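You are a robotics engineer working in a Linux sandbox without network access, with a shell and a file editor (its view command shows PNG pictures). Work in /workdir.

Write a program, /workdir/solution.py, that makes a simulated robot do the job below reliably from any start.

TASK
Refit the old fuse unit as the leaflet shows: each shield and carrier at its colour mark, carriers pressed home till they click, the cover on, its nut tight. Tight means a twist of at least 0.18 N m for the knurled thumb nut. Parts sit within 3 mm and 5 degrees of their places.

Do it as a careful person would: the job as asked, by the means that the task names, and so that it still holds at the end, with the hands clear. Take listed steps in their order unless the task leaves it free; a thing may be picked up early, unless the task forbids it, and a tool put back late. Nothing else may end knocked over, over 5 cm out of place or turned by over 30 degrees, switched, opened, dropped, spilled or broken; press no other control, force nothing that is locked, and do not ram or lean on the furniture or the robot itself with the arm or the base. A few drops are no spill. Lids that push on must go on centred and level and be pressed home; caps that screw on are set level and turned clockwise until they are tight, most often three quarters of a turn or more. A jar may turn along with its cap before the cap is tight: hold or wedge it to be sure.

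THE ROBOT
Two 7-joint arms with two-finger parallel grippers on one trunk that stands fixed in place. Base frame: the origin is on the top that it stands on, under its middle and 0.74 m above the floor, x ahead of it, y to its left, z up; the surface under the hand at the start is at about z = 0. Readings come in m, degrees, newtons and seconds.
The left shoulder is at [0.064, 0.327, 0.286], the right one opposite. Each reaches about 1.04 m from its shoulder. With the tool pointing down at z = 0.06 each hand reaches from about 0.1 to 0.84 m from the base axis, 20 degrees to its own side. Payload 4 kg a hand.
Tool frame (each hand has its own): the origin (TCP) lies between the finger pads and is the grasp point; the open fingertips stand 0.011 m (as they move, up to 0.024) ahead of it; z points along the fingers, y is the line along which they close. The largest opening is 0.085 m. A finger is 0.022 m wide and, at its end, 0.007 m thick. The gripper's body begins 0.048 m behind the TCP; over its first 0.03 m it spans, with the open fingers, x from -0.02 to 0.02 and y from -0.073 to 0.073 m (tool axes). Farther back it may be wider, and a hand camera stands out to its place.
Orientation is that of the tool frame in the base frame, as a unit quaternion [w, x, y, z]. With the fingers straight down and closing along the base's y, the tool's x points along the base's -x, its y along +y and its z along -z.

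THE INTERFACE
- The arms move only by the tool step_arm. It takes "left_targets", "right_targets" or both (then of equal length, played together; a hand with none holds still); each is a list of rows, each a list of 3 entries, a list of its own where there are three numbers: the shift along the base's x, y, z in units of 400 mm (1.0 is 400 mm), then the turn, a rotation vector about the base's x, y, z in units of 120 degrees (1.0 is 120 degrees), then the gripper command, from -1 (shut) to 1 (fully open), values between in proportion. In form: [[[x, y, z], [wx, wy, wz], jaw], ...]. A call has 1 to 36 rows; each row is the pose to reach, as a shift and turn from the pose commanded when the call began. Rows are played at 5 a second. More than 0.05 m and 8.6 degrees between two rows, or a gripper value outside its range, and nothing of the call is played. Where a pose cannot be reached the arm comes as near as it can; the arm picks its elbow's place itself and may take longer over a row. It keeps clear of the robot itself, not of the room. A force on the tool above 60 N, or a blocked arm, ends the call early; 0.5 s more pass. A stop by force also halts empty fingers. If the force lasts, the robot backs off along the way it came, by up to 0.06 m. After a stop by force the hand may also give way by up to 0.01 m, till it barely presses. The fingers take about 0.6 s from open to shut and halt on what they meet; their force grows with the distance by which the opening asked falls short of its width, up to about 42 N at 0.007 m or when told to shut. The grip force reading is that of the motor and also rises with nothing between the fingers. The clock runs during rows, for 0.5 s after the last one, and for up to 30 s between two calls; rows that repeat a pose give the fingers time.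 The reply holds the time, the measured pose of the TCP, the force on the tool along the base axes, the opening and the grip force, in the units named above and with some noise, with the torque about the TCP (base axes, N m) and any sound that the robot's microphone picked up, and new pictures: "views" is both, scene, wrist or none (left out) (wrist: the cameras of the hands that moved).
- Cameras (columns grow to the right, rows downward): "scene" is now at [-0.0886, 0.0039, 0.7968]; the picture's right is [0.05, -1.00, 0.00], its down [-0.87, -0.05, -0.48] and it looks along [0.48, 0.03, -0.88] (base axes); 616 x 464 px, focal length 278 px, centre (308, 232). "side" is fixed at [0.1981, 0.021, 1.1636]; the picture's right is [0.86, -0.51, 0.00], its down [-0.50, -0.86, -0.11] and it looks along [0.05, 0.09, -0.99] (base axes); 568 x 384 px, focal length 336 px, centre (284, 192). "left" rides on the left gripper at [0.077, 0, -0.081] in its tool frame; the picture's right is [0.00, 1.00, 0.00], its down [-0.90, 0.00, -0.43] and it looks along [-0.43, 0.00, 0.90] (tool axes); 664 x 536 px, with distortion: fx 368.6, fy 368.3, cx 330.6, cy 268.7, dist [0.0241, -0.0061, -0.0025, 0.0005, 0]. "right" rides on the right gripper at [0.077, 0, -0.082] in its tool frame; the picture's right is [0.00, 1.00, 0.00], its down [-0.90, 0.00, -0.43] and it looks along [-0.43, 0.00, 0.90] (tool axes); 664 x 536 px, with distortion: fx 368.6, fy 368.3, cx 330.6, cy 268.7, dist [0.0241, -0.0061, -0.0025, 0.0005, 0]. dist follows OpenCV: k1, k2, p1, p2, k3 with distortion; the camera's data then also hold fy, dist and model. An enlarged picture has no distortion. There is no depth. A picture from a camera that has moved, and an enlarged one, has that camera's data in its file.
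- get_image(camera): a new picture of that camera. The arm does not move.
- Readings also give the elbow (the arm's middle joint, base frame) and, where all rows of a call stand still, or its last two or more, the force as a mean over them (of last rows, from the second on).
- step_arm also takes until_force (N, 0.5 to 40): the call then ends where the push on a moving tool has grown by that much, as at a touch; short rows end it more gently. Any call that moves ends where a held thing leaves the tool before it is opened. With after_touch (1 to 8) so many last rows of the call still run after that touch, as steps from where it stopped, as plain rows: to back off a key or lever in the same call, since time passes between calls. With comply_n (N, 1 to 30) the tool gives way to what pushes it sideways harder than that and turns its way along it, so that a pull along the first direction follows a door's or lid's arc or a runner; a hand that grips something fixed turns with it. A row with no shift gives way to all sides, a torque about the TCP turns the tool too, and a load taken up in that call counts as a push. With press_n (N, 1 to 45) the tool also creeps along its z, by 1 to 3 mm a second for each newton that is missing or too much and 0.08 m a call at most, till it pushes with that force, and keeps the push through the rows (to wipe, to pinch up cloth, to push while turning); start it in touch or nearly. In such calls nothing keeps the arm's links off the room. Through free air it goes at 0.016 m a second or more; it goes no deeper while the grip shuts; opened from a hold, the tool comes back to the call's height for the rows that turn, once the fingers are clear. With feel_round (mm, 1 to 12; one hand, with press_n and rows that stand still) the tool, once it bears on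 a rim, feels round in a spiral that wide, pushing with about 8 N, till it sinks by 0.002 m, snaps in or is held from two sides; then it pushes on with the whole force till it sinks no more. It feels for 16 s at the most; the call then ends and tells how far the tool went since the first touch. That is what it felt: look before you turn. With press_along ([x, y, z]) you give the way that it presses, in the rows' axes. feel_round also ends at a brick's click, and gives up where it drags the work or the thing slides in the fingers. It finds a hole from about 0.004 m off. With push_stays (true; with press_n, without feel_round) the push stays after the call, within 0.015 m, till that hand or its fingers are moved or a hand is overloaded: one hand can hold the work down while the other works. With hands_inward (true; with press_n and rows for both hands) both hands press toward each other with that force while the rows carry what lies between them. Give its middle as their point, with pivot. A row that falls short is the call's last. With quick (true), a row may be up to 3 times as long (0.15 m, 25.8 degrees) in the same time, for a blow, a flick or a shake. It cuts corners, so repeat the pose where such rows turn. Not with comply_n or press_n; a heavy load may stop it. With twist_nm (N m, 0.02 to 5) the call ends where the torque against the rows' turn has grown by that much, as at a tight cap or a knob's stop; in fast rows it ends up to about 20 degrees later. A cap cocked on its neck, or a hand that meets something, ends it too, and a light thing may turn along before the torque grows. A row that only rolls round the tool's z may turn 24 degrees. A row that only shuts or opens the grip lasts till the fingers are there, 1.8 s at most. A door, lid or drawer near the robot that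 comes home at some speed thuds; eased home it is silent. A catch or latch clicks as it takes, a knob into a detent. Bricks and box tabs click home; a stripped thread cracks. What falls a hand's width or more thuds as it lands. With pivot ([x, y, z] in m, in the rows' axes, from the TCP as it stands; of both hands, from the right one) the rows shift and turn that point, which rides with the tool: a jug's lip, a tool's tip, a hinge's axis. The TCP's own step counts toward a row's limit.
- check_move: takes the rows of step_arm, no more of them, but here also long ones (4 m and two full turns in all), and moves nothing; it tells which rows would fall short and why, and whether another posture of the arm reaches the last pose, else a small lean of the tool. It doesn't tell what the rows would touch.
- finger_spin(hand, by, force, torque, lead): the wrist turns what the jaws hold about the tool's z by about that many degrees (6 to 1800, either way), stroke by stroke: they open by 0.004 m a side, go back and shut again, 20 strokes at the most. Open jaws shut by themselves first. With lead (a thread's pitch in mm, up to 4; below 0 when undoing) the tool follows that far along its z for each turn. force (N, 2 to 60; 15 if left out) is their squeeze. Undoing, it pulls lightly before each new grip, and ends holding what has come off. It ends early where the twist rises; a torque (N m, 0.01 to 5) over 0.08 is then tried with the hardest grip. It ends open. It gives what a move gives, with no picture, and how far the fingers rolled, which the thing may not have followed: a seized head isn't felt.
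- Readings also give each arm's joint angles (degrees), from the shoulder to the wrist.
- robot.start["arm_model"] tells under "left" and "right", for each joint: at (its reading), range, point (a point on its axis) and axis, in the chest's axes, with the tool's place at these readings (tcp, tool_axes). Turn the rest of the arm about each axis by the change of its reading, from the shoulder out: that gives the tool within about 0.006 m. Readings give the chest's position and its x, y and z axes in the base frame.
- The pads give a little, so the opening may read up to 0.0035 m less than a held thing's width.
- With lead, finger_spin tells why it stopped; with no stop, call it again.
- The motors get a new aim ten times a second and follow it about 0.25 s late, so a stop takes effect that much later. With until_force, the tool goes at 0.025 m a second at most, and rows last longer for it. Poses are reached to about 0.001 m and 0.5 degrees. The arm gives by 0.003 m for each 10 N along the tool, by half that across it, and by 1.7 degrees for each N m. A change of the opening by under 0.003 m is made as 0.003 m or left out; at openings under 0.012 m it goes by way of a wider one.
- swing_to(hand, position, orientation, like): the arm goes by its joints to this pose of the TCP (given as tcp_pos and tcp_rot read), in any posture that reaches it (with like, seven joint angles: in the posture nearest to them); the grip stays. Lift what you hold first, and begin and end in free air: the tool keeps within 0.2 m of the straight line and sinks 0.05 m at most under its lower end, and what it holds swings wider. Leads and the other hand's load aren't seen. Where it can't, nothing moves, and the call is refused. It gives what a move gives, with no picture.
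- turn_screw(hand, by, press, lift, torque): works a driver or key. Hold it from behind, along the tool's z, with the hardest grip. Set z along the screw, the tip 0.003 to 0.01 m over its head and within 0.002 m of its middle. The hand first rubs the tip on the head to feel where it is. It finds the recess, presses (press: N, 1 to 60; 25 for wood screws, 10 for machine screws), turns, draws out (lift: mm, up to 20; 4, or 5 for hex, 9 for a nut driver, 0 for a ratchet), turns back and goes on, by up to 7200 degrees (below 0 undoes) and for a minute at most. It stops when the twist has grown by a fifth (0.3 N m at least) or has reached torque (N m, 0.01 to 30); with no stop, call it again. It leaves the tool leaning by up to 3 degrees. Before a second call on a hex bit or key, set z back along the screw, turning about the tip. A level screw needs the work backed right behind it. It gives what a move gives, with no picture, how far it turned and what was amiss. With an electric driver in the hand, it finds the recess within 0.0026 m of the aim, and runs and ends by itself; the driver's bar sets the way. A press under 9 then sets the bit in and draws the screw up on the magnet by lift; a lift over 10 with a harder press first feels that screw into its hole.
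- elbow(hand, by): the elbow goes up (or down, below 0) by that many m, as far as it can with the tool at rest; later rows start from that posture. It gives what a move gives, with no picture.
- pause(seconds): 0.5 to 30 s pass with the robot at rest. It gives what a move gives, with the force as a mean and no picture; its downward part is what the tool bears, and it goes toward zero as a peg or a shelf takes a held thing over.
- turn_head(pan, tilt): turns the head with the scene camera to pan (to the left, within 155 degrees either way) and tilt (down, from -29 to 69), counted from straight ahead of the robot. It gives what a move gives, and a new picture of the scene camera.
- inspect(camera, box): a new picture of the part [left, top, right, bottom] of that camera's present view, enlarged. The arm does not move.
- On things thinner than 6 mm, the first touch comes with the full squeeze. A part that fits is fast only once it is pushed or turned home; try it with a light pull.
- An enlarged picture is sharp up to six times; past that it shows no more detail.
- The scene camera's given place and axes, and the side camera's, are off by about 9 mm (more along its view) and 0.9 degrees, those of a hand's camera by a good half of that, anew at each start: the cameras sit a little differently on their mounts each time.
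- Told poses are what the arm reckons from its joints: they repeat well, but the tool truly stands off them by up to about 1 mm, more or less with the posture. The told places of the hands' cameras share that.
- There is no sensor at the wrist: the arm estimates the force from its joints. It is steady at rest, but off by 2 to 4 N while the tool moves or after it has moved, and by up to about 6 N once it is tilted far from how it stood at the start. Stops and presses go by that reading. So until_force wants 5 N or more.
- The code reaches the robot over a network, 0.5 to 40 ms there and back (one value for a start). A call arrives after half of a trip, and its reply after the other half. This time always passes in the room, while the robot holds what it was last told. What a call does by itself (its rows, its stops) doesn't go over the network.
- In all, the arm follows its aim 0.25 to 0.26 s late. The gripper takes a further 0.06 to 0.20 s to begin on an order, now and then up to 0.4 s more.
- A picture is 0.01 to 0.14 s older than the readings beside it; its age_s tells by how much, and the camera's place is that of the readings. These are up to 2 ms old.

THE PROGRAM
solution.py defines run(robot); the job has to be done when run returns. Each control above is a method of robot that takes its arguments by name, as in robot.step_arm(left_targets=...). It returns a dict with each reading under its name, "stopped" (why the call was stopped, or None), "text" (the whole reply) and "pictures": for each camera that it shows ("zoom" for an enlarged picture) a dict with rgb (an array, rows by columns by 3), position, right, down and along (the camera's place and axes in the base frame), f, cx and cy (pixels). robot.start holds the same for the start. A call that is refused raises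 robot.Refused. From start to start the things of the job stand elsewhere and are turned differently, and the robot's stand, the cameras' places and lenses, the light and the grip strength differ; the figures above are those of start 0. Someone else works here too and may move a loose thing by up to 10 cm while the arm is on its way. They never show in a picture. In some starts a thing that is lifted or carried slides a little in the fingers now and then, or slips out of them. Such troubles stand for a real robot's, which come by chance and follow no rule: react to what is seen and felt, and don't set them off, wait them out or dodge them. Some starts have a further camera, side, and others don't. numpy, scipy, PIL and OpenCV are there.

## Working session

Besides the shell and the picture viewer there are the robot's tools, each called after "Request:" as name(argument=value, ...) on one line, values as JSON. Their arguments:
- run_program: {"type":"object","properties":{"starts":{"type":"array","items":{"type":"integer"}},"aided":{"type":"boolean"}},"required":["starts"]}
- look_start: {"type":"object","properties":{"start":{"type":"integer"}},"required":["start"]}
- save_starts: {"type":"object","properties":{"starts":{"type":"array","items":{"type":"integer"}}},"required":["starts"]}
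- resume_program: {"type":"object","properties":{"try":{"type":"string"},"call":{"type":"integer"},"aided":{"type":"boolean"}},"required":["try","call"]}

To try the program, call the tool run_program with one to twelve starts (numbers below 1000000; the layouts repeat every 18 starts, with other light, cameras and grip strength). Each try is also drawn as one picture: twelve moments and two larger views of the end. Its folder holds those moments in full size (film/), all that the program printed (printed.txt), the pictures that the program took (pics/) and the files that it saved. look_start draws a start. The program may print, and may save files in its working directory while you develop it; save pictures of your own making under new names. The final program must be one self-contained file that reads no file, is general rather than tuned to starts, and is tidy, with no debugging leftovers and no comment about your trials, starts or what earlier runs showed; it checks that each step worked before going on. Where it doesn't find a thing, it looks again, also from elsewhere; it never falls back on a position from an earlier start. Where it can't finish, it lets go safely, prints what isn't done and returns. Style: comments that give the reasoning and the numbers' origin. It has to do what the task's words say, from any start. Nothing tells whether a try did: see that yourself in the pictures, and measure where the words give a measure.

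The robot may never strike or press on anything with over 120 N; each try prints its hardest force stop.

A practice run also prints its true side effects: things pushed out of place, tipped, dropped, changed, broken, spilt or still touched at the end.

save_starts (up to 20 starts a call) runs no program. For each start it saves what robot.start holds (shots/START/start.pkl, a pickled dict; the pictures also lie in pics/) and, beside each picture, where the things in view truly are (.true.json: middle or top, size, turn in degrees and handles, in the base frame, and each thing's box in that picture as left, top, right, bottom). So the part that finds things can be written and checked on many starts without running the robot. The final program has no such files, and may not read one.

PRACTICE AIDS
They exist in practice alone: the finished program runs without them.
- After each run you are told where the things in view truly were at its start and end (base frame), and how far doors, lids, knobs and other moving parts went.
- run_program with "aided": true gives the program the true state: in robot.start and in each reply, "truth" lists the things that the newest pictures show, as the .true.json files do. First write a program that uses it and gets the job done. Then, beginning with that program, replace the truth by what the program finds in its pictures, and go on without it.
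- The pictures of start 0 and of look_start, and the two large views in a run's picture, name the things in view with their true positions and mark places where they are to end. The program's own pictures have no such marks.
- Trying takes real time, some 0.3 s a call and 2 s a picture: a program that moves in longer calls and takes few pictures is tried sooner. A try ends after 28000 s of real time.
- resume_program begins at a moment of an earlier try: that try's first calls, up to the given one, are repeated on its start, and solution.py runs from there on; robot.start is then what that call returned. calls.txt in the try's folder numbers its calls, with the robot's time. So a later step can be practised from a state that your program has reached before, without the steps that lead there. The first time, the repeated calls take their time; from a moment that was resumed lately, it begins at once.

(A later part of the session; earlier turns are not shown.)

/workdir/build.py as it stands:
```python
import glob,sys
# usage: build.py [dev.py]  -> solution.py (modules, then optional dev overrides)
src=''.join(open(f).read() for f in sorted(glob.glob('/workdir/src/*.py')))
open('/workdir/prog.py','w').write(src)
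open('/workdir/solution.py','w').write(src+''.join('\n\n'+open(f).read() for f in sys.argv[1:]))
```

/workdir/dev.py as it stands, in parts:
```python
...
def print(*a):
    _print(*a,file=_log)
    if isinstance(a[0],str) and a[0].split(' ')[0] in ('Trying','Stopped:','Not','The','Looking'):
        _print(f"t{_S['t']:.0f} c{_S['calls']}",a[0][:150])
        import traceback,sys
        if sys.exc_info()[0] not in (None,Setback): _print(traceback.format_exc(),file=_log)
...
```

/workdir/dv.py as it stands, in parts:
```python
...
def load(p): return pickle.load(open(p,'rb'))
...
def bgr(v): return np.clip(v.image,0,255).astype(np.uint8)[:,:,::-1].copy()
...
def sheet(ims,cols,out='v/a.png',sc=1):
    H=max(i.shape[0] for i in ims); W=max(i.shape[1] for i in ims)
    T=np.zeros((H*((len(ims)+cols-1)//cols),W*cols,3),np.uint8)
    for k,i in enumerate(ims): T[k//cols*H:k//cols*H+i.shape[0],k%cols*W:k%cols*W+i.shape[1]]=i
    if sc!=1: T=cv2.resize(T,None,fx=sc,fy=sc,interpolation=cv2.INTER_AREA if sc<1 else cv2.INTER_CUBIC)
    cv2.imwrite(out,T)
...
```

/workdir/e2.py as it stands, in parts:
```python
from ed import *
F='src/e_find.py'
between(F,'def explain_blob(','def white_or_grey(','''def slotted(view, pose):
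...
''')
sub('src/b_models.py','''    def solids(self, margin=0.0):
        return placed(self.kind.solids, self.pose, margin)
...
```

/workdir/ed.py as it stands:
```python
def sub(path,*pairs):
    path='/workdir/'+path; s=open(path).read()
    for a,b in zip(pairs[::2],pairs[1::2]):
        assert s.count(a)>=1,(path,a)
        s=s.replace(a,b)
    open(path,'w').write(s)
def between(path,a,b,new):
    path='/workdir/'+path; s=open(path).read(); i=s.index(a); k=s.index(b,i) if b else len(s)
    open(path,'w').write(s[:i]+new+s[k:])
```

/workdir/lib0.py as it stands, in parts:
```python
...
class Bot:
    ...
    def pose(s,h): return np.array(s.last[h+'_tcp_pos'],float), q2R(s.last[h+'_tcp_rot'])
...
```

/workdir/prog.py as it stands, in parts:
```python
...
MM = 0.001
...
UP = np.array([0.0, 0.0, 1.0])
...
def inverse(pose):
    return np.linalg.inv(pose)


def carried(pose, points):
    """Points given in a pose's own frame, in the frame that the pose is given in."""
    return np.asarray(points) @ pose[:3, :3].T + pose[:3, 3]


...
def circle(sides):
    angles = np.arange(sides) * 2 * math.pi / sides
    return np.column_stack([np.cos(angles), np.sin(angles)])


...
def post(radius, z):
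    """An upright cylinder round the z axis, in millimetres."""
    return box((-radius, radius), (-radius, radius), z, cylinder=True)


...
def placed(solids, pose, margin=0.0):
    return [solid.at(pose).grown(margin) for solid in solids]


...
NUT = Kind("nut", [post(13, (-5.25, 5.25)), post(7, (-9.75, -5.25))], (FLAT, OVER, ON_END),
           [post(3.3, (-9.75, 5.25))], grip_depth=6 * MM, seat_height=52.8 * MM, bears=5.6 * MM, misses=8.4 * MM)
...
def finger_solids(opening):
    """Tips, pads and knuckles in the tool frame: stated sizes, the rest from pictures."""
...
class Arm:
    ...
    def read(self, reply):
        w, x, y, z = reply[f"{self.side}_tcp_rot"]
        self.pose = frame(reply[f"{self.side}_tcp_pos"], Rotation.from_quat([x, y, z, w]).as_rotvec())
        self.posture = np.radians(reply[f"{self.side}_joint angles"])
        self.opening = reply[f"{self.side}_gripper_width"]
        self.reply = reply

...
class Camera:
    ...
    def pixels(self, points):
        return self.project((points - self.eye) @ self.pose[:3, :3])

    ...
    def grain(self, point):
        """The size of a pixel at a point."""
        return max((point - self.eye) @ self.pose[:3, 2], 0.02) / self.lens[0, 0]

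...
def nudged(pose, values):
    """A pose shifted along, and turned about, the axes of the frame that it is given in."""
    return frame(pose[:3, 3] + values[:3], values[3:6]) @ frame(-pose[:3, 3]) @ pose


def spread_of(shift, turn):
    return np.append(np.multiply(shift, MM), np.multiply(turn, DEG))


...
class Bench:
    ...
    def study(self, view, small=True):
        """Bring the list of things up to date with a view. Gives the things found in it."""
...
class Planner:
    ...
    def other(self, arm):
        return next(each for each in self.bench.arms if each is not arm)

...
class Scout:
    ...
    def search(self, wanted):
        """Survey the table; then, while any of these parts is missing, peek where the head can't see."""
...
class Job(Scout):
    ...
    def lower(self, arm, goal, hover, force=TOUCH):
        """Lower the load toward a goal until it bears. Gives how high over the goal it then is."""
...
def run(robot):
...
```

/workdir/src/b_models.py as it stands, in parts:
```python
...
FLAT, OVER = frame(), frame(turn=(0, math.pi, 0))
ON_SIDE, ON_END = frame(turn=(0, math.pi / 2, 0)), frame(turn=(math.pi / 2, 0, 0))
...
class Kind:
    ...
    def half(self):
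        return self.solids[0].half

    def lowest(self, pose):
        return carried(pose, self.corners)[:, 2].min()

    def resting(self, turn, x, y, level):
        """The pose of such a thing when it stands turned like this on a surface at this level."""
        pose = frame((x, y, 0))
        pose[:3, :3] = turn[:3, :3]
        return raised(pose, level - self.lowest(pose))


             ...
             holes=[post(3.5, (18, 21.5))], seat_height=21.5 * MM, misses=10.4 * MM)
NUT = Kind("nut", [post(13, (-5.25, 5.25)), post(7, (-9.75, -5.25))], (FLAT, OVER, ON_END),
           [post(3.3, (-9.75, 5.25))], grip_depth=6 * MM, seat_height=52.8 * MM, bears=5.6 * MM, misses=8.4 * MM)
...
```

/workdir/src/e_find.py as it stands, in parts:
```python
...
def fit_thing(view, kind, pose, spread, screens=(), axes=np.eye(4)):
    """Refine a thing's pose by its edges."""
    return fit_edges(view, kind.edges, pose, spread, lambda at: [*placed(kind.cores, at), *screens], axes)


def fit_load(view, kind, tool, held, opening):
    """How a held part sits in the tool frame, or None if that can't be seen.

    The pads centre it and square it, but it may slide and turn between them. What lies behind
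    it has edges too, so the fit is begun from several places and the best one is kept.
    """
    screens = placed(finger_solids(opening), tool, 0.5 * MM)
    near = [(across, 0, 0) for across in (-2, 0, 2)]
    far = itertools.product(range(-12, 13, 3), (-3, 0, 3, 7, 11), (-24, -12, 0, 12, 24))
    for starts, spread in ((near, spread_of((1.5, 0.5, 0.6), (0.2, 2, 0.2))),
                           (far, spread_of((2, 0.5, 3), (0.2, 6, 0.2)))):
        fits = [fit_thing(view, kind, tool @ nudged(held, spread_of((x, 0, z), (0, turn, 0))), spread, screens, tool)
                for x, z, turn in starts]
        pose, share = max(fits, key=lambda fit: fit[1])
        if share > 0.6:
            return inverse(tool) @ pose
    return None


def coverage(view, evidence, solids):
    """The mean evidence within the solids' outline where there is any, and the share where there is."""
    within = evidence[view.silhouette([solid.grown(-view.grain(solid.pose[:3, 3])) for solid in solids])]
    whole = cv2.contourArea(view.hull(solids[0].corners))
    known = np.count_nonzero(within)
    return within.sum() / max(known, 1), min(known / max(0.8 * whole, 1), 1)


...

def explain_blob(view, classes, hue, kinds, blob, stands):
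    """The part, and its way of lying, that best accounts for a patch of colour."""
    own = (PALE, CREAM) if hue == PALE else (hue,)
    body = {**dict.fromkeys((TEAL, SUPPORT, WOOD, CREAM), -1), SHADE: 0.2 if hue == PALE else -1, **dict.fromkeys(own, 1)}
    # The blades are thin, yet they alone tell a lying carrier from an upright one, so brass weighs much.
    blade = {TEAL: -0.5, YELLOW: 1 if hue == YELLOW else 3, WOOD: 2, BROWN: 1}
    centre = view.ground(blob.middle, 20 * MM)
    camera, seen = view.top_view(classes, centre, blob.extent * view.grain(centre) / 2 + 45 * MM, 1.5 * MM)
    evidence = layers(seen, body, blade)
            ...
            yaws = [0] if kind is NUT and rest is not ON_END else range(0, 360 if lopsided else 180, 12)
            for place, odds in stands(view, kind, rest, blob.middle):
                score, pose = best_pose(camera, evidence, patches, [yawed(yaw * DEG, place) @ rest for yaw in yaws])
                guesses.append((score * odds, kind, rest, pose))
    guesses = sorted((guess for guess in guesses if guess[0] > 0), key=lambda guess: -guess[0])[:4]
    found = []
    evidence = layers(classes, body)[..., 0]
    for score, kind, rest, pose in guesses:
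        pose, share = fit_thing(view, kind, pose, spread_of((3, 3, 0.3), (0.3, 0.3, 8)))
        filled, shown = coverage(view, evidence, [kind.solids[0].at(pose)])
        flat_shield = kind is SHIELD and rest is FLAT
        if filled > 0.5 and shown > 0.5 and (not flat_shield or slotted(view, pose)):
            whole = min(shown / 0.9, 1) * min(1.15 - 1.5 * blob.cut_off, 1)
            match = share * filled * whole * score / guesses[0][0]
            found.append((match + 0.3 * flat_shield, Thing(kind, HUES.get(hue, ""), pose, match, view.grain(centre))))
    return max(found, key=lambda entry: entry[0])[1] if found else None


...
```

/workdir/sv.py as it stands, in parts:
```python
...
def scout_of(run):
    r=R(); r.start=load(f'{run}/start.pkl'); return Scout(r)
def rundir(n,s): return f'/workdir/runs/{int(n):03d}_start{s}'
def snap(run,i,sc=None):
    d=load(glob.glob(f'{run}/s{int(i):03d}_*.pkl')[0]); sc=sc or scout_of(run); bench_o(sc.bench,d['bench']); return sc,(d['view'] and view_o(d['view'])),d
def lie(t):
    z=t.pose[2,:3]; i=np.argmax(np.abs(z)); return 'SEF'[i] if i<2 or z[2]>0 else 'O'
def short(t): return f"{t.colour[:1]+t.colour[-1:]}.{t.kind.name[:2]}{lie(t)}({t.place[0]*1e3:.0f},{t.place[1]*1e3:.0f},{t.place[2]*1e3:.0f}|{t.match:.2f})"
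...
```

```bash
cd /workdir && export OMP_NUM_THREADS=1 OPENBLAS_NUM_THREADS=1; python3 build.py; ls runs/022_start17 | tr '\n' ' '; cat sv.py | head -50
```

```text
calls.txt film film.png log.txt pics printed.txt s001_advance.pkl s002_glance.pkl s003_study.pkl s004_glance.pkl s005_load.pkl s006_load.pkl s007_load.pkl s008_glance.pkl s009_load.pkl s010_advance.pkl s011_glance.pkl s012_study.pkl s013_glance.pkl s014_study.pkl s015_glance.pkl s016_study.pkl s017_study.pkl s018_study.pkl s019_study.pkl s020_study.pkl s021_study.pkl s022_advance.pkl s023_glance.pkl s024_study.pkl s025_glance.pkl s026_load.pkl s027_glance.pkl s028_load.pkl s029_glance.pkl s030_study.pkl s031_study.pkl s032_study.pkl s033_study.pkl s034_study.pkl s035_study.pkl s036_advance.pkl s037_glance.pkl s038_study.pkl s039_glance.pkl s040_load.pkl s041_glance.pkl s042_load.pkl s043_glance.pkl s044_study.pkl s045_study.pkl s046_study.pkl s047_study.pkl s048_study.pkl s049_study.pkl s050_advance.pkl s051_glance.pkl s052_study.pkl s053_glance.pkl s054_load.pkl s055_check.pkl s056_glance.pkl s057_study.pkl s058_study.pkl s059_study.pkl s060_study.pkl s061_study.pkl s062_study.pkl s063_advance.pkl s064_glance.pkl s065_check.pkl solution.py start.pkl # offline: load snapshots
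from dv import *
exec(open('/workdir/snap.py').read())
import os
class R: Refused=KeyError
def scout_of(run):
    r=R(); r.start=load(f'{run}/start.pkl'); return Scout(r)
def rundir(n,s): return f'/workdir/runs/{int(n):03d}_start{s}'
def snap(run,i,sc=None):
    d=load(glob.glob(f'{run}/s{int(i):03d}_*.pkl')[0]); sc=sc or scout_of(run); bench_o(sc.bench,d['bench']); return sc,(d['view'] and view_o(d['view'])),d
def lie(t):
    z=t.pose[2,:3]; i=np.argmax(np.abs(z)); return 'SEF'[i] if i<2 or z[2]>0 else 'O'
def short(t): return f"{t.colour[:1]+t.colour[-1:]}.{t.kind.name[:2]}{lie(t)}({t.place[0]*1e3:.0f},{t.place[1]*1e3:.0f},{t.place[2]*1e3:.0f}|{t.match:.2f})"
def wire(im,v,solids,col=(255,0,255),k=1):
    for s in solids:
        c=s.corners; n=len(c)//2
        if (((c-v.eye)@v.pose[:3,2])<0.01).any(): continue
        p=np.rint(((v.pixels(c)+.5)*k-.5)*8).astype(int)
        for i in range(n):
            for a,b in ((i,(i+1)%n),(n+i,n+(i+1)%n))+(((i,n+i),) if n==4 else ()): cv2.line(im,tuple(map(int,p[a])),tuple(map(int,p[b])),col,1,cv2.LINE_AA,3)
def show(sc,v,things):
    im=bgr(v)
    for t in things: wire(im,v,t.solids())
    return im
if __name__=='__main__':
    run=rundir(sys.argv[1],sys.argv[2]); ims=[]
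    for i in sys.argv[3:]:
        sc,v,d=snap(run,i); c=sc.bench.cleaned(v); f=sc.bench.study(v,**d.get('k',{})); print(i,' '.join(map(short,f))); ims+=[show(sc,v,f),cls(c)]
    sheet(ims,4 if len(ims)>2 else 2,sc=0.7 if len(ims)>2 else 1)
```

```bash
cd /workdir && export OMP_NUM_THREADS=1 OPENBLAS_NUM_THREADS=1; cat > t17.py <<'E'
from sv import *
# crops round the nut in snapshots, with truth
ims=[]
for a in sys.argv[1:]:
    r,s,i=a.split(':'); sc,v,d=snap(rundir(r,s),i)
    tr=[t for t in (d.get('truth') or []) if 'nut' in str(t).lower()]
    print(a,d['tag'],[{k:t[k] for k in t if k not in('box',)} for t in tr])
    if d['tag']=='load':
        arm=[a for a in sc.arms if a.load][0]; p=(arm.pose@arm.grip.pose)[:3,3]
    elif d['tag']=='check': p=d['seat'][:3,3]
    else:
        f=[t for t in sc.bench.study(v) if t.kind is NUT]; print('  ',[short(t) for t in f]); p=f[0].place
    c=v.pixels(p); h=int(26e-3/v.grain(p))
    im=cv2.getRectSubPix(bgr(v),(2*h,2*h),tuple(map(float,c))); ims.append(cv2.resize(im,(300,300),interpolation=cv2.INTER_CUBIC))
sheet(ims,5,sc=1)
E
python3 t17.py 22:17:3 22:17:5 22:17:12 22:17:14 22:17:16 22:17:24 22:17:26 22:17:32 22:17:38 22:17:40 22:17:52 22:17:54 22:17:55 22:17:65
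```

```text
22:17:3 study []
   ['.nuF(334,-474,10|0.89)']
22:17:5 load []
22:17:12 study []
   ['.nuF(140,59,10|0.96)']
22:17:14 study []
   ['.nuO(207,189,5|0.62)']
22:17:16 study []
   ['.nuF(205,188,10|0.85)']
22:17:24 study []
   ['.nuF(205,189,10|0.77)']
22:17:26 load []
22:17:32 study []
   ['.nuF(141,100,10|0.99)']
22:17:38 study []
   ['.nuF(143,101,10|0.69)']
22:17:40 load []
22:17:52 study []
   ['.nuF(138,99,10|0.83)']
22:17:54 load []
22:17:55 check []
22:17:65 check []
```

View /workdir/v/a.png

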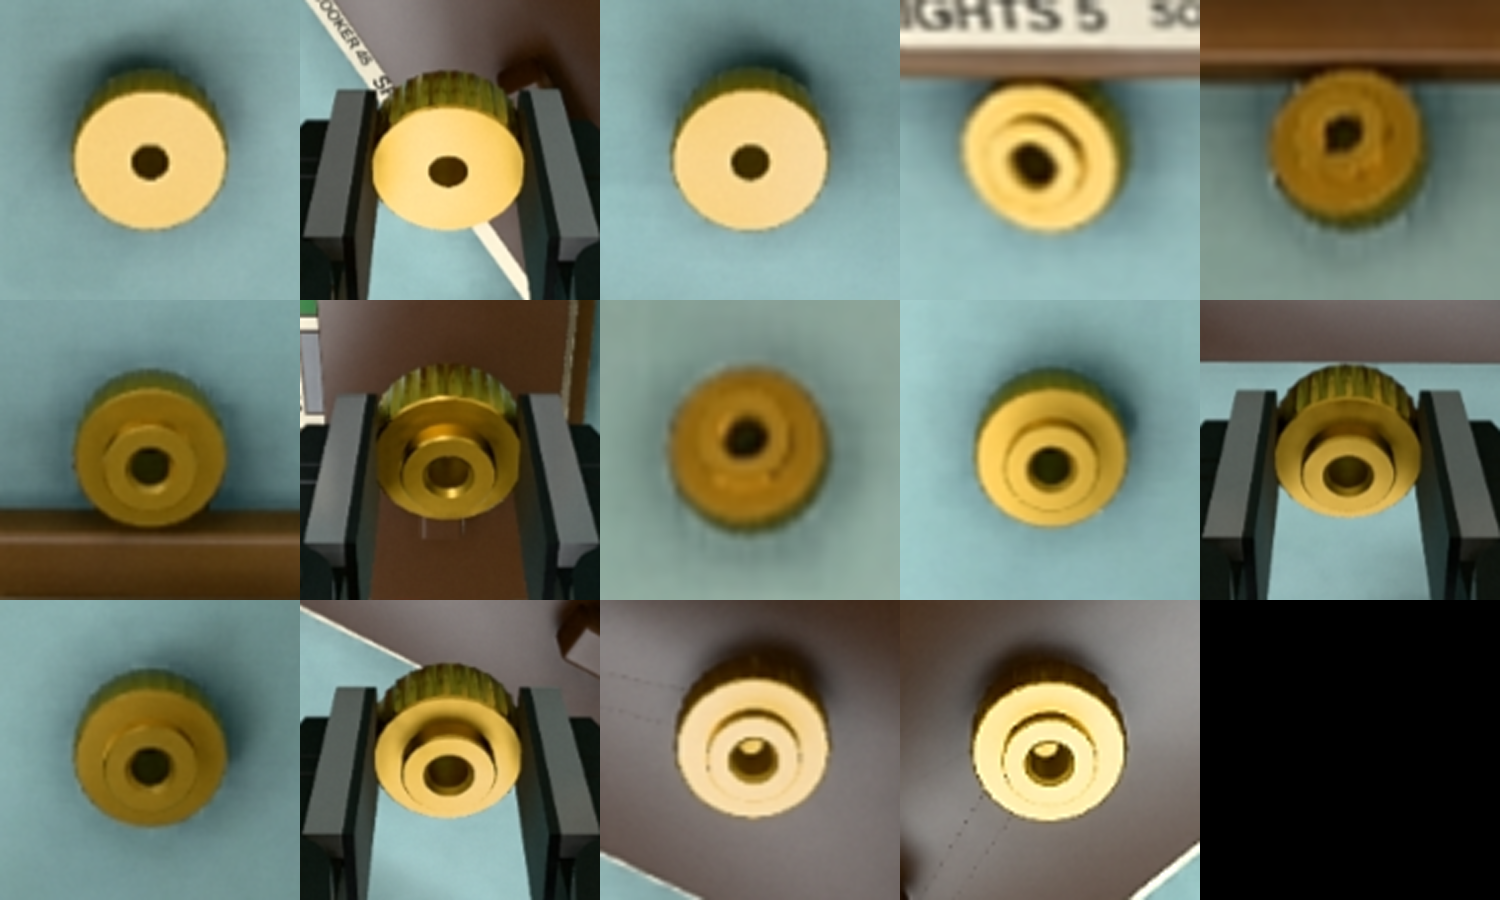

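```bash
cd /workdir; for r in runs/016* runs/020* runs/021*; do echo "== $r"; awk '/=== advance  nut/{f=1} f' $r/log.txt | grep -E "load nut|unit \[|lower gap|feel_round|let go|check|PRESS|Trying" | cut -c1-210 | sed 's/the right tool went since the first touch//; s/the left tool went since the first touch//' ; done | head -170
```

```text
== runs/016_start0
[s119 c609 t944]   load nut shift [-0.6  0.2 -0. ] [0.  2.1 0. ] share 1.0 3 w 0.0253
   lower gap -0.5 off [ 0.5  0.  -0.5] [-0.  -0.2 -0.1] F [ 0.7 -2.   6.9] t 952.8
   let go left [ 175.5 -154.6  -32.9]
[s124 c634 t978]   load nut shift [-0.5  0.2 -0.2] [ 0.   0.1 -0. ] share 0.97 3 w 0.024
   unit [ 0.2 -0.3 -0.2] [-0.3 -0.   0. ]
   lower gap 6.9 off [0.3 0.7 6.9] [-0.3  0.  -0.2] F [-0.5 -1.   6. ] t 988.2
   let go left [-0.3 -0.7 58.9]
[s125 c645 t994]   check [-0.  -0.7  5.9] [-0.1  0.  -0. ] 0.93
   PRESS nut -0.3
== runs/016_start1
== runs/016_start2
[s136 c681 t1088]   load nut shift [ 0.5  0.3 -0.1] [ 0.  -0.2  0. ] share 0.94 3 w 0.0243
   unit [ 0.3 -0.3  0.8] [-0.1 -0.1 -0. ]
   lower gap 5.8 off [0.2 0.9 5.8] [ 0.1  0.1 -0.1] F [-3.5  1.8  6. ] t 1097.7
   let go right [-0.1 -0.8 58.8]
[s137 c692 t1103]   check [ 0.3 -0.2  7. ] [ 0.1  0.  -0.1] 0.88
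   PRESS nut -0.1
== runs/016_start3
[s158 c737 t1128]   load nut shift [1.  0.2 0.2] [0.  0.5 0. ] share 0.94 3 w 0.0259
   unit [ 1.2 -0.1 -0. ] [ 0.1 -0.   0.2]
   lower gap 6.3 off [-0.  -0.4  6.3] [ 0.2 -0.1  0. ] F [-1.4  0.   7.1] t 1138.6
   let go right [ 0.8 -0.5 58.3]
[s159 c748 t1144]   check [ 0.4 -0.1  5.4] [-0.1 -0.   0.3] 0.87
   PRESS nut -0.3
== runs/016_start4
[s137 c690 t1053]   load nut shift [0.2 0.  0. ] [ 0.  -0.2  0. ] share 1.0 3 w 0.0256
   lower gap -0.3 off [-0.7  0.3 -0.3] [-0.3  0.4 -0.2] F [-1.4  1.3  8.3] t 1062.9
   let go left [ 275.5 -154.1  -32.5]
[s142 c716 t1088]   load nut shift [-0.3  0.   0.1] [-0.   0.4  0. ] share 0.98 3 w 0.0256
   unit [ 1.2 -0.2 -0.2] [0.1 0.  0.1]
   lower gap 6.3 off [ 1.1 -0.7  6.3] [ 0.2  0.1 -0.1] F [0.4 2.4 7.9] t 1097.8
   let go left [ 0.3  0.2 58.3]
[s143 c727 t1104]   check [-0.1 -0.3  5.1] [ 0.   0.  -0.5] 0.92
   PRESS nut 0.0
== runs/016_start5
[s119 c540 t844]   load nut shift [ 0.   0.  -0.1] [0. 0. 0.] share 0.96 3 w 0.0256
   unit [-0.1  0.4 -0.3] [-0.2  0.  -0. ]
   lower gap 7.2 off [-0.1  0.3  7.2] [ 0.2 -0.1 -0.3] F [-3.  -0.3  6.7] t 853.7
   call {'press_n': 8, 'feel_round': 3} z 119.2-> [ 295.4 -224.6  118.9] [ 0.  -0.7  0. ] [  24.   13.    0.  136.    0.   32. -149.] [': [0.0001, 0.0005, -0.0003]']
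   let go right [ 0.2  1.1 58.7]
[s120 c552 t864]   check [0.1 0.1 6.4] [0.1 0.  0.1] 0.9
   PRESS nut 0.1
== runs/020_start10
[s141 c603 t982]   load nut shift [-0.5  0.1  0.1] [ 0.   1.3 -0. ] share 0.98 3 w 0.026
   unit [-1.  -0.5 -0.3] [ 0.  -0.1 -0. ]
   lower gap 6.9 off [-1.1 -0.2  6.9] [ 0.1 -0.2 -0.3] F [ 1.4 -3.9  7.6] t 992.1
   let go right [-0.2 -0.4 58.8]
[s142 c614 t998]   check [ 0.3 -0.6  5. ] [ 0.   0.1 -0.5] 0.89
   PRESS nut 0.3
== runs/020_start11
[s124 c530 t848]   load nut shift [-1.5 -0.2 -0. ] [0. 1. 0.] share 0.98 3 w 0.026
   unit [ 0.2 -0.3  0.7] [0.2 0.3 0.1]
   lower gap 5.9 off [ 0.5 -0.3  5.9] [ 0.5  0.3 -0. ] F [-0.4 -0.3  7.3] t 858.2
   let go right [ 1.1  0.6 58.9]
[s125 c541 t864]   check [ 1.5 -1.1  4.9] [ 0.   0.1 -0.4] 0.94
   PRESS nut -0.3
== runs/020_start6
[s157 c689 t1141]   load nut shift [-0.7 -0.2  0.1] [-0.   1.6  0. ] share 0.92 3 w 0.0256
   unit [-0.9 -0.6 -0.4] [0.1 0.1 0.1]
   lower gap 6.9 off [ 0.  -0.4  6.9] [-0.2  0.1 -0.1] F [-1.2 -1.2  7.6] t 1151.2
   let go right [-1.1 -0.1 58.5]
[s158 c700 t1157]   check [-0.1 -0.7  5.6] [0. 0. 0.] 0.86
   PRESS nut -0.2
== runs/020_start7
[s129 c605 t1004]   load nut shift [-0.4 -0.2 -0.1] [-0.   0.1  0. ] share 0.98 3 w 0.0248
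   unit [ 1.2  0.2 -0.3] [-0.  0.  0.]
   lower gap 7.1 off [1.1 1.7 7.1] [-0.1  0.3 -0.1] F [-6.6  1.8  8.6] t 1013.9
   let go right [-0.5 -1.5 59. ]
[s130 c616 t1020]   check [ 0.4 -1.2  4.7] [-0.   0.1 -0.2] 0.88
   PRESS nut 0.4
== runs/020_start8
[s133 c610 t981]   load nut shift [-0.3  0.2  0.1] [-0.   1.1 -0. ] share 0.66 3 w 0.0255
   lower gap -0.4 off [ 0.7 -0.  -0.4] [-0.2  0.2  0. ] F [-1.8  2.5  7.9] t 990.6
   let go left [ 355.2 -154.   -32.5]
[s138 c633 t1012]   load nut shift [-0.1  0.3 -0.2] [-0.   0.4 -0. ] share 0.98 3 w 0.0255
   unit [0.  0.2 0.1] [ 0.1 -0.  -0.1]
   lower gap 6.5 off [-0.2 -0.3  6.5] [-0.2  0.1 -0.2] F [-1.4  1.4  7.8] t 1021.3
   let go left [ 0.4  0.2 58.8]
[s139 c644 t1027]   check [0.7 0.6 5.6] [-0.1 -0.   0.4] 0.86
   PRESS nut 1.7
Trying again: the nut stands 1.7 mm over its seat
[s142 c699 t1301]   check [0.4 0.5 1.2] [-0.   0.   0.2] 0.81
   PRESS nut 0.6
== runs/020_start9
[s125 c555 t906]   load nut shift [ 0.9 -0.1 -0.1] [ 0.   0.1 -0. ] share 0.96 3 w 0.0259
   unit [0.5 0.  0.3] [ 0.2 -0.   0.2]
   lower gap 6.4 off [-0.1 -0.1  6.4] [-0.3  0.3  0.1] F [-1.1  1.9  6.7] t 916.5
   let go left [ 0.5 -0.  58.9]
[s126 c566 t922]   check [ 0.2 -0.   6.8] [ 0.1 -0.1  0. ] 0.94
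   PRESS nut -0.0
== runs/021_start12
[s129 c574 t920]   load nut shift [-0.   0.1 -0.3] [ 0.   0.1 -0. ] share 0.95 3 w 0.026
   unit [0.1 0.4 0.4] [-0.   0.1 -0.1]
   lower gap 6.4 off [0.7 0.  6.4] [ 0.   0.1 -0.1] F [ 1.1 -1.7  8.5] t 929.6
   let go right [ 0.   0.8 58.7]
[s130 c585 t936]   check [0.3 0.1 6.8] [ 0.   0.1 -0.1] 0.96
   PRESS nut -0.2
== runs/021_start13
[s144 c647 t1060]   load nut shift [-0.5  0.  -0. ] [-0.   0.3 -0. ] share 1.0 3 w 0.0247
   unit [-1.3  0.1 -0.3] [0.  0.  0.1]
   lower gap 6.8 off [-0.2 -0.5  6.8] [0.1 0.7 0.3] F [-2.5 -2.5  8.8] t 1070.0
   let go right [-0.2  1.1 58.5]
[s145 c658 t1076]   check [ 0.1 -0.4  5.4] [-0.1 -0.   0.5] 0.87
   PRESS nut 0.8
== runs/021_start14
[s135 c613 t966]   load nut shift [1.3 0.2 0.2] [ 0.  -0.2 -0. ] share 0.98 3 w 0.0248
   unit [ 0.4 -0.  -0. ] [ 0.5 -0.3  0.1]
   lower gap 6.6 off [-0.1 -0.9  6.6] [-0.3 -0.1  0.3] F [1.6 1.9 7.8] t 975.5
   let go left [ 0.3  0.5 58.7]
[s136 c624 t981]   check [0.3 0.1 6.7] [ 0. -0.  0.] 0.94
   PRESS nut -0.0
== runs/021_start15
[s209 c749 t1201]   load nut shift [-0.5  0.1  0.1] [-0.   1.5 -0. ] share 1.0 3 w 0.0256
   unit [-0.5 -0.4  0. ] [ 0.1 -0.  -0.1]
   lower gap 6.9 off [-1.1 -0.3  6.9] [-0.1  0.   0.1] F [-0.9 -4.   7.6] t 1210.7
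   let go right [ 0.6 -0.2 59.2]
[s210 c760 t1217]   check [ 0.5 -0.6  5. ] [-0.1  0.   0.4] 0.93
   PRESS nut -0.1
== runs/021_start16
[s165 c785 t1300]   load nut shift [-0.1  0.4 -0.2] [-0.   0.3  0. ] share 0.98 3 w 0.0258
   unit [ 0.9 -0.1 -0.6] [-0.  -0.  -0.3]
   lower gap 7.2 off [ 0.7 -0.5  7.2] [-0.3 -0.1  0. ] F [2.2 0.5 6.4] t 1310.2
   call {'press_n': 8, 'feel_round': 3} z 119.4-> [295.  -24.7 119.2] [ 1.8  2.4 -0.2] [ 50.  25.  -2. 114.   1.  40.   6.] [': [-0.0001, -0.0003, -0.0001]']
   let go right [ 0.7  0.2 58.6]
[s166 c797 t1322]   check [0.2 0.2 5.7] [-0.1 -0.   0.2] 0.89
   PRESS nut 0.3
== runs/021_start17
[s123 c560 t914]   load nut shift [ 0.8 -0.5 -0.1] [-0.1  1.3  0. ] share 0.95 3 w 0.0259
   unit [ 0.9  0.3 -0.5] [-0.  -0.  -0.3]
   lower gap 8.6 off [1.2 0.7 8.6] [ 0.2 -0.4  0.2] F [0.3 1.3 8. ] t 924.2
   call {'press_n': 8, 'feel_round': 3} z 120.8-> [294.3  75.2 120.1] [ 1.   1.  -1.3] [61. 34. -0. 96.  2. 51. -4.] [': [-0.0005, 0.0006, -0.0008]']
Trying again: the nut left the fingers
Trying again: the  nut is nowhere to be seen
Trying again: the  nut is nowhere to be seen
Trying again: the  nut is nowhere to be seen
Trying again: the  nut is nowhere to be seen
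Trying again: the  nut is nowhere to be seen
```

```bash
cd /workdir && for r in runs/016* runs/020* runs/021*; do echo "$r $(grep PRESS $r/log.txt | awk '{printf "%s ", $3}') | $(grep 'let go' $r/log.txt | tail -1 | sed 's/.*\[//')"; done; cat runs/021_start17/printed.txt | tail -30 | cut -c1-250; sed -n 20,34p runs/022_start17/calls.txt | cut -c1-200
```

```text
runs/016_start0 -0.4 -0.6 -0.5 -0.5 -0.7 -0.5 -0.8 -0.6 -0.7 -0.7 -0.8 -0.7 0.1 -0.3  | -0.3 -0.7 58.9]
runs/016_start1 -0.2 -0.5 -0.4 -0.3 -0.3 -0.4 -0.3 -0.2 -0.2 -0.4 -0.1  | 106.8   0.1  25.9]
runs/016_start2 -0.9 -0.7 -0.6 -0.7 -0.9 -0.7 -0.9 -0.6 -0.9 -0.5 -0.8 -0.6 -0.2 -0.1  | -0.1 -0.8 58.8]
runs/016_start3 -0.4 -0.7 -1.1 -0.4 -0.5 -0.4 -0.5 -0.7 -0.5 -1.3 -1.1 -0.8 0.2 -0.3  |  0.8 -0.5 58.3]
runs/016_start4 -0.5 -0.3 -0.5 -0.5 -0.4 -0.5 -0.4 -1.0 -0.6 -0.6 -0.4 -0.5 -0.1 0.0  |  0.3  0.2 58.3]
runs/016_start5 -0.4 -0.6 -0.5 -0.4 -0.7 -0.5 -0.6 1.1 -0.6 -0.4 -0.7 -0.6 0.1 0.1  |  0.2  1.1 58.7]
runs/020_start10 -0.7 -0.7 -0.7 -0.4 -0.4 -0.2 -0.6 -0.5 -0.5 -0.2 -0.4 -0.3 0.3 0.3  | -0.2 -0.4 58.8]
runs/020_start11 -1.6 -1.3 -1.3 -1.3 -1.5 -0.9 -1.3 -1.0 -1.1 -1.2 -1.0 -1.2 -0.5 -0.3  |  1.1  0.6 58.9]
runs/020_start6 -0.6 -0.5 -0.6 -0.5 -0.7 -0.7 -0.7 -0.7 -0.6 -0.8 -0.6 -0.7 -0.2 -0.2  | -1.1 -0.1 58.5]
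runs/020_start7 0.2 0.0 -0.2 -0.2 0.1 -0.4 -0.4 -0.5 -0.1 -0.1 -0.3 -0.4 0.1 0.4  | -0.5 -1.5 59. ]
runs/020_start8 -0.2 -0.2 -0.7 -0.1 -0.2 -0.1 0.0 -0.2 -0.2 -0.1 -0.4 0.0 0.5 1.7 0.6  |  0.4  0.2 58.8]
runs/020_start9 -0.6 -0.5 -0.6 -0.7 -0.7 -0.5 -0.7 -0.9 -0.8 -0.8 -0.8 -0.7 0.0 -0.0  |  0.5 -0.  58.9]
runs/021_start12 -0.8 -0.7 -0.7 -0.8 -0.7 -0.6 -0.9 -0.7 -0.7 -0.7 -0.7 -0.4 -0.1 -0.2  |  0.   0.8 58.7]
runs/021_start13 -0.5 -0.6 -0.8 -0.6 -0.5 -0.5 -0.5 -0.7 -0.6 -0.7 -1.0 -0.7 0.0 0.8  | -0.2  1.1 58.5]
runs/021_start14 -0.6 -0.7 -0.8 -0.3 -0.7 -0.6 -0.6 -0.6 -0.6 -1.0 -1.3 -0.6 -0.1 -0.0  |  0.3  0.5 58.7]
runs/021_start15 -0.4 -0.7 -0.4 -0.5 -0.6 -0.4 -0.7 -0.9 -0.6 -0.7 -0.7 -0.8 -0.2 -0.1  |  0.6 -0.2 59.2]
runs/021_start16 -0.9 -1.2 -0.4 -0.0 -0.1 -0.1 -0.4 -1.0 -0.4 -1.2 -0.4 -0.4 -0.3 0.3  |  0.7  0.2 58.6]
runs/021_start17 -0.6 -0.4 -0.6 -0.5 -0.5 -0.5 -0.7 -0.6 -0.7 -0.6 -0.6 -0.6 -0.0  |  0.5  0.3 21.1]
t239 c137 Trying again: the blue shield left the fingers
t268 c152 Trying again: the fingers did not close on the grey shield
t940 c569 Trying again: the nut left the fingers
t999 c604 Trying again: the  nut is nowhere to be seen
t1055 c644 Trying again: the  nut is nowhere to be seen
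t1113 c684 Trying again: the  nut is nowhere to be seen
t1170 c724 Trying again: the  nut is nowhere to be seen
t1226 c764 Trying again: the  nut is nowhere to be seen
t1230 c766 Not done: nut
real 1397 cpu 89 sim 1230.5
20 58.4 s swing_to
21 58.4 s get_image
22 64.1 s swing_to
23 64.1 s get_image
24 68.3 s swing_to
25 72.2 s swing_to
26 72.2 s get_image
27 72.5 s inspect
28 73.8 s inspect
29 75.0 s inspect
30 76.8 s inspect
31 78.7 s inspect
32 80.3 s inspect
33 84.6 s swing_to
34 84.6 s get_image
```

```bash
cd /workdir && export OMP_NUM_THREADS=1 OPENBLAS_NUM_THREADS=1; cat > t18.py <<'E'
from sv import *
from multiprocessing import Pool
def ringy(view,pose):
    top=pose[:3,3].copy(); top[2]=max(carried(pose,NUT.corners)[:,2])
    radii=np.arange(5.0,11.1,0.5)*MM
    pts=top+radii[None,:,None]*np.column_stack([circle(24),np.zeros(24)])[:,None]
    g=cv2.remap(cv2.GaussianBlur(view.image.sum(2),(0,0),0.6),view.pixels(pts).astype(np.float32),None,cv2.INTER_LINEAR)
    g=np.log(g+30)
    k=np.abs(g[:,4:]+g[:,:-4]-2*g[:,2:-2]).max(1)
    return np.median(k),np.percentile(k,75),np.median(np.ptp(g,axis=1))
def one(run):
    out=[]; sc=scout_of(run)
    for f in sorted(glob.glob(run+'/s*_study.pkl')):
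        d=load(f); 
        i=int(os.path.basename(f)[1:4]); nx=glob.glob(f'{run}/s{i+1:03d}_*.pkl')
        L=[l for l in open(run+'/log.txt') if l.startswith(f'[s{i} ')]
        if not L or '.nu' not in L[0]: continue
        sc,v,d=snap(run,i,sc)
        for t in sc.bench.study(v):
            if t.kind is NUT: out.append((run[-11:],i,lie(t),round(t.match,2),round(t.grain*1e3,2),*np.round(ringy(v,t.pose),3)))
    return out
if __name__=='__main__':
    runs=sorted(glob.glob('/workdir/runs/02[012]_*')+glob.glob('/workdir/runs/016_*'))
    R=sum(Pool(6).map(one,runs),[])
    up=[r for r in R if not(r[0].startswith('022') and r[1]>=14)]; ov=[r for r in R if r not in up]
    print(len(up)); 
    for c in (5,6,7):
        print(c,'upright pct',np.percentile([r[c] for r in up],[50,90,97,100]))
    for r in sorted(up,key=lambda r:-r[5])[:14]: print(*r)
    print('over')
    for r in ov: print(*r)
    print([r for r in up if r[2]!='F'])
E
nproc; time python3 t18.py
```

```text
1
100
5 upright pct [0.02 0.03 0.04 0.04]
6 upright pct [0.03 0.04 0.06 1.04]
7 upright pct [0.04 0.06 0.07 0.12]
/020_start9 73 F 0.97 0.73 0.042 0.05 0.116
021_start16 17 F 0.9 0.66 0.041 0.047 0.049
/016_start3 16 F 0.92 0.79 0.036 0.044 0.054
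/020_start7 110 F 0.99 0.6 0.036 0.045 0.041
/020_start9 84 F 1.0 0.44 0.035 0.041 0.035
/020_start7 16 F 0.87 0.78 0.034 0.037 0.058
/016_start3 100 F 0.99 0.56 0.033 0.037 0.031
/016_start1 135 F 0.86 0.8 0.032 0.037 0.048
/020_start8 91 F 0.91 0.75 0.032 0.054 0.051
021_start16 16 F 0.97 0.9 0.032 0.047 0.067
/016_start1 145 F 0.94 0.8 0.031 0.035 0.044
/016_start2 134 F 0.95 0.51 0.031 0.042 0.043
/020_start8 119 F 0.9 0.72 0.031 0.058 0.081
/020_start9 111 F 1.0 0.45 0.031 0.044 0.034
over
022_start17 14 O 0.62 0.85 0.119 0.371 0.155
022_start17 16 F 0.85 1.06 0.096 0.116 0.15
022_start17 17 F 0.86 1.06 0.092 0.13 0.173
022_start17 18 F 0.86 1.06 0.108 0.151 0.157
022_start17 19 F 0.87 1.06 0.111 0.142 0.18
022_start17 24 F 0.77 0.51 0.152 0.274 0.204
022_start17 32 F 0.99 1.03 0.096 0.137 0.153
022_start17 33 F 0.98 1.03 0.123 0.174 0.163
022_start17 38 F 0.69 0.51 0.387 0.527 0.425
022_start17 46 F 0.98 1.02 0.098 0.116 0.103
022_start17 47 F 0.97 1.02 0.11 0.16 0.14
022_start17 52 F 0.83 0.51 0.124 0.187 0.141
022_start17 59 F 0.51 1.15 0.128 0.145 0.18
022_start17 60 F 0.57 1.15 0.101 0.183 0.199
[]
real	0m44.204s
user	1m25.648s
sys	0m0.868s
```

```bash
cd /workdir && python3 - <<'E'
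import glob,re,numpy as np
for run in sorted(glob.glob('runs/02[01]_*')+glob.glob('runs/016_*')):
    L=open(run+'/log.txt').read().split('\n')
    for i,l in enumerate(L):
        m=re.search(r'load (.*) shift \[(.*?)\] \[(.*?)\] share (\S+) (\d+)',l)
        if m:
            s=np.array(m[2].split(),float); t=np.array(m[3].split(),float)
            nx=[x for x in L[i+1:i+7] if 'lower gap' in x or 'Trying' in x][:1]
            if abs(s[2])>0.8 or abs(s[0])>2 or abs(t[1])>3: print(run[5:],l[:6],m[1],s,t[1],m[4],m[5],'|',nx and nx[0].strip()[:50])
E
```

```text
016_start0 [s101  white carrier [ 0.8  0.  -1.4] 1.7 0.81 3 | lower gap 4.8 off [-1.1 -0.6  4.8] [ 0.2 -0.2  0. 
016_start1 [s107  grey carrier [-1.6 -0.1  0.7] 3.1 0.83 3 | lower gap 0.4 off [-0.  -0.8  0.4] [ 0.2 -0.3 -0.1
016_start1 [s112  grey carrier [ 1.5 -0.   1.5] -2.5 0.73 3 | lower gap 5.6 off [-1.2  0.1  5.6] [-0.1  0.2 -0. 
016_start2 [s30 c green shield [0.1 0.1 1.1] 1.8 0.89 3 | lower gap 0.7 off [0.1 0.3 0.7] [-0.  -0.4  0.1] F
016_start2 [s42 c yellow shield [0.9 0.4 2.6] 0.3 1.0 3 | lower gap 1.3 off [-0.   0.   1.3] [0.1 0.2 0. ] F
016_start2 [s63 c grey shield [0.5 0.4 2. ] 0.5 0.97 3 | lower gap 1.1 off [-1.1  0.   1.1] [0.  0.5 0. ] F
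016_start2 [s69 c yellow carrier [-0.6  0.2 -0.8] 4.1 0.97 3 | lower gap -0.6 off [ 0.   0.5 -0.6] [-0.  -0.2  0.
016_start2 [s108  green carrier [0.3 0.4 1.1] 2.1 0.81 3 | lower gap 0.8 off [-0.2 -0.2  0.8] [-0.2  0.  -0.4
016_start2 [s119  blue carrier [-1.3  0.3 -0.9] -0.6 0.87 3 | lower gap 0.3 off [ 0.2 -0.3  0.3] [ 0.  -0.4  0.2
016_start4 [s97 c green carrier [0.2 0.1 1.5] 4.2 0.79 3 | lower gap -0.7 off [-0.   0.3 -0.7] [-0.2 -0.   0.
020_start10 [s109  grey carrier [-0.6 -0.1 -0.2] 3.9 0.95 3 | lower gap 6.1 off [-0.1 -0.2  6.1] [-0.   0.1  0.1
020_start6 [s83 c red carrier [0.3 0.3 0.7] 3.3 0.81 3 | lower gap 0.4 off [-0.1 -0.4  0.4] [ 0.2 -0.1 -0.1
020_start7 [s106  blue carrier [-0.7 -0.2 -0. ] 3.2 0.91 3 | lower gap 4.2 off [-0.9 -0.1  4.2] [-0.3  0.   0.2
021_start13 [s84 c white carrier [-1.4 -0.   0.2] -3.8 0.89 3 | lower gap 0.3 off [-0.5 -0.9  0.3] [-0.2  0.  -0. 
021_start13 [s117  grey carrier [-0.4  0.2 -1. ] -1.0 0.76 3 | lower gap 0.7 off [-0.2 -0.2  0.7] [-0.  -0.2  0.2
021_start13 [s128  cover [-0.7 -0.1 -1. ] 0.0 0.7 3 | lower gap -0.4 off [-0.6 -0.1 -0.4] [ 0.  -0.   0.
021_start14 [s128  cover [-0.3  0.2 -1. ] -0.1 0.69 3 | lower gap -0.5 off [-0.8  0.3 -0.5] [ 0.  -0.3  0.
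021_start15 [s133  grey carrier [-3.   0.1  0.7] 0.5 0.84 3 | lower gap 0.7 off [-0.   0.7  0.7] [ 0.1 -0.4 -0.1
021_start15 [s158  red carrier [14.   0.9  5.1] -20.9 0.68 151 | Trying again: the red carrier has slid in the fing
021_start15 [s190  cover [-0.7  0.1  1.1] 0.2 0.77 3 | lower gap 10.2 off [-0.7  0.  10.2] [ 0.   0.1 -0.
021_start16 [s115  white carrier [0.5 0.2 0.1] 4.5 0.82 3 | lower gap -0.2 off [-0.   0.3 -0.2] [-0.  -0.  -0.
021_start17 [s47 c yellow shield [ 0.6 -0.   3. ] 0.7 0.93 3 | lower gap 0.9 off [ 0.9 -0.2  0.9] [-0.1 -0.1 -0.2
021_start17 [s77 c green carrier [1.9 0.6 0.7] -4.1 0.85 3 | lower gap 8.0 off [-0.9 -0.7  8. ] [-0.1 -0.3  0.1
021_start17 [s116  cover [1.6 0.2 5. ] -0.2 0.84 151 | lower gap -0.1 off [-0.5 -0.3 -0.1] [ 0.2 -0.1 -0.
```

```bash
cd /workdir && cat ed.py && python3 - <<'E'
from ed import *
sub('src/b_models.py','''post(7, (-9.75, -5.25))], (FLAT, OVER, ON_END),''','''post(7.8, (-9.75, -5.25))], (FLAT, ON_END),''')
sub('src/e_find.py','''def explain_blob(''','''def collared(view, pose):
    """Whether a nut that lies flat in this pose has its collar up; then it would not take the thread.

    Its outline is the same either way. But its top is plain, while the collar draws a ring: along
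    the radii, the log brightness bends by up to 0.04 on the one and by 0.09 or more on the other.
    """
    spokes = np.column_stack([circle(24), np.zeros(24)])[:, None] * np.arange(5, 11.1, 0.5)[:, None] * MM
    pixels = view.pixels(pose[:3, 3] + NUT.half[2] * UP + spokes).astype(np.float32)
    light = np.log(cv2.remap(cv2.GaussianBlur(view.image.sum(2), (0, 0), 0.6), pixels, None, cv2.INTER_LINEAR) + 30)
    return np.median(np.abs(light[:, 4:] + light[:, :-4] - 2 * light[:, 2:-2]).max(1)) > 0.065


def explain_blob(''')
sub('src/e_find.py','''        pose, share = fit_thing(view, kind, pose, spread_of((3, 3, 0.3), (0.3, 0.3, 8)))
''','''        spread = spread_of((3, 3, 0.3), (0.3, 0.3, 8))
        pose, share = fit_thing(view, kind, pose, spread)
        if kind is NUT and rest is FLAT and collared(view, pose):
            pose, share = fit_thing(view, NUT, NUT.resting(OVER, *pose[:2, 3], NUT.lowest(pose)), spread)
''')
between('src/e_find.py','def fit_load(','def coverage(','''def fit_load(view, kind, tool, held, opening, lifted):
    """How a held part sits in the tool frame, or None if that can't be seen.

    The pads centre it and square it, but it may slide and turn between them. To the slanting camera
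    a slide along the fingers looks much like one across them. So the place across them is taken while
    the part still stands at its known height, and what changes once it is lifted is put down to its
    weight. What lies behind it has edges too, so the fit is begun from several places.
    """
    screens = placed(finger_solids(opening), tool, 0.5 * MM)
    if lifted:
        searches = [(itertools.product((0,), (-1, 1, 3), (0,)), spread_of((0.4, 0.4, 2), (0.2, 2, 0.2))),
                    (itertools.product(range(-12, 13, 3), (-3, 0, 3, 7, 11), (-24, -12, 0, 12, 24)),
                     spread_of((2, 0.5, 3), (0.2, 6, 0.2)))]
    else:
        searches = [(itertools.product((-2, 0, 2), (0,), (0,)), spread_of((1.5, 0.5, 0.3), (0.2, 1.5, 0.2)))]
    for starts, spread in searches:
        fits = [fit_thing(view, kind, tool @ nudged(held, spread_of((x, 0, z), (0, turn, 0))), spread, screens, tool)
                for x, z, turn in starts]
        pose, share = max(fits, key=lambda fit: fit[1])
        if share > 0.6:
            return inverse(tool) @ pose
    return None


''')
E
sed -n 1,200p src/e_find.py | grep -n "def fit_load" -A28 | head -50; grep -n "measure_load\|fit_load" src/*.py dev.py
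```

```text
def sub(path,*pairs):
    path='/workdir/'+path; s=open(path).read()
    for a,b in zip(pairs[::2],pairs[1::2]):
        assert s.count(a)>=1,(path,a)
        s=s.replace(a,b)
    open(path,'w').write(s)
def between(path,a,b,new):
    path='/workdir/'+path; s=open(path).read(); i=s.index(a); k=s.index(b,i) if b else len(s)
    open(path,'w').write(s[:i]+new+s[k:])
69:def fit_load(view, kind, tool, held, opening, lifted):
70-    """How a held part sits in the tool frame, or None if that can't be seen.
71-
72-    The pads centre it and square it, but it may slide and turn between them. To the slanting camera
73-    a slide along the fingers looks much like one across them. So the place across them is taken while
74-    the part still stands at its known height, and what changes once it is lifted is put down to its
75-    weight. What lies behind it has edges too, so the fit is begun from several places.
76-    """
77-    screens = placed(finger_solids(opening), tool, 0.5 * MM)
78-    if lifted:
79-        searches = [(itertools.product((0,), (-1, 1, 3), (0,)), spread_of((0.4, 0.4, 2), (0.2, 2, 0.2))),
80-                    (itertools.product(range(-12, 13, 3), (-3, 0, 3, 7, 11), (-24, -12, 0, 12, 24)),
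81-                     spread_of((2, 0.5, 3), (0.2, 6, 0.2)))]
82-    else:
83-        searches = [(itertools.product((-2, 0, 2), (0,), (0,)), spread_of((1.5, 0.5, 0.3), (0.2, 1.5, 0.2)))]
84-    for starts, spread in searches:
85-        fits = [fit_thing(view, kind, tool @ nudged(held, spread_of((x, 0, z), (0, turn, 0))), spread, screens, tool)
86-                for x, z, turn in starts]
87-        pose, share = max(fits, key=lambda fit: fit[1])
88-        if share > 0.6:
89-            return inverse(tool) @ pose
90-    return None
91-
92-
93-def coverage(view, evidence, solids):
94-    """The mean evidence within the solids' outline where there is any, and the share where there is."""
95-    within = evidence[view.silhouette([solid.grown(-view.grain(solid.pose[:3, 3])) for solid in solids])]
96-    whole = cv2.contourArea(view.hull(solids[0].corners))
97-    known = np.count_nonzero(within)
src/e_find.py:69:def fit_load(view, kind, tool, held, opening, lifted):
src/i_job.py:78:    def measure_load(self, arm, view):
src/i_job.py:81:        held = fit_load(view, arm.load.kind, arm.pose, before, arm.opening)
src/i_job.py:117:        slack = 5 * MM if self.measure_load(arm, arm.look())[0] < math.inf else 20 * MM
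src/i_job.py:126:        slid, turned = self.measure_load(arm, view)
dev.py:63:@_wrap(Job,'measure_load')
```

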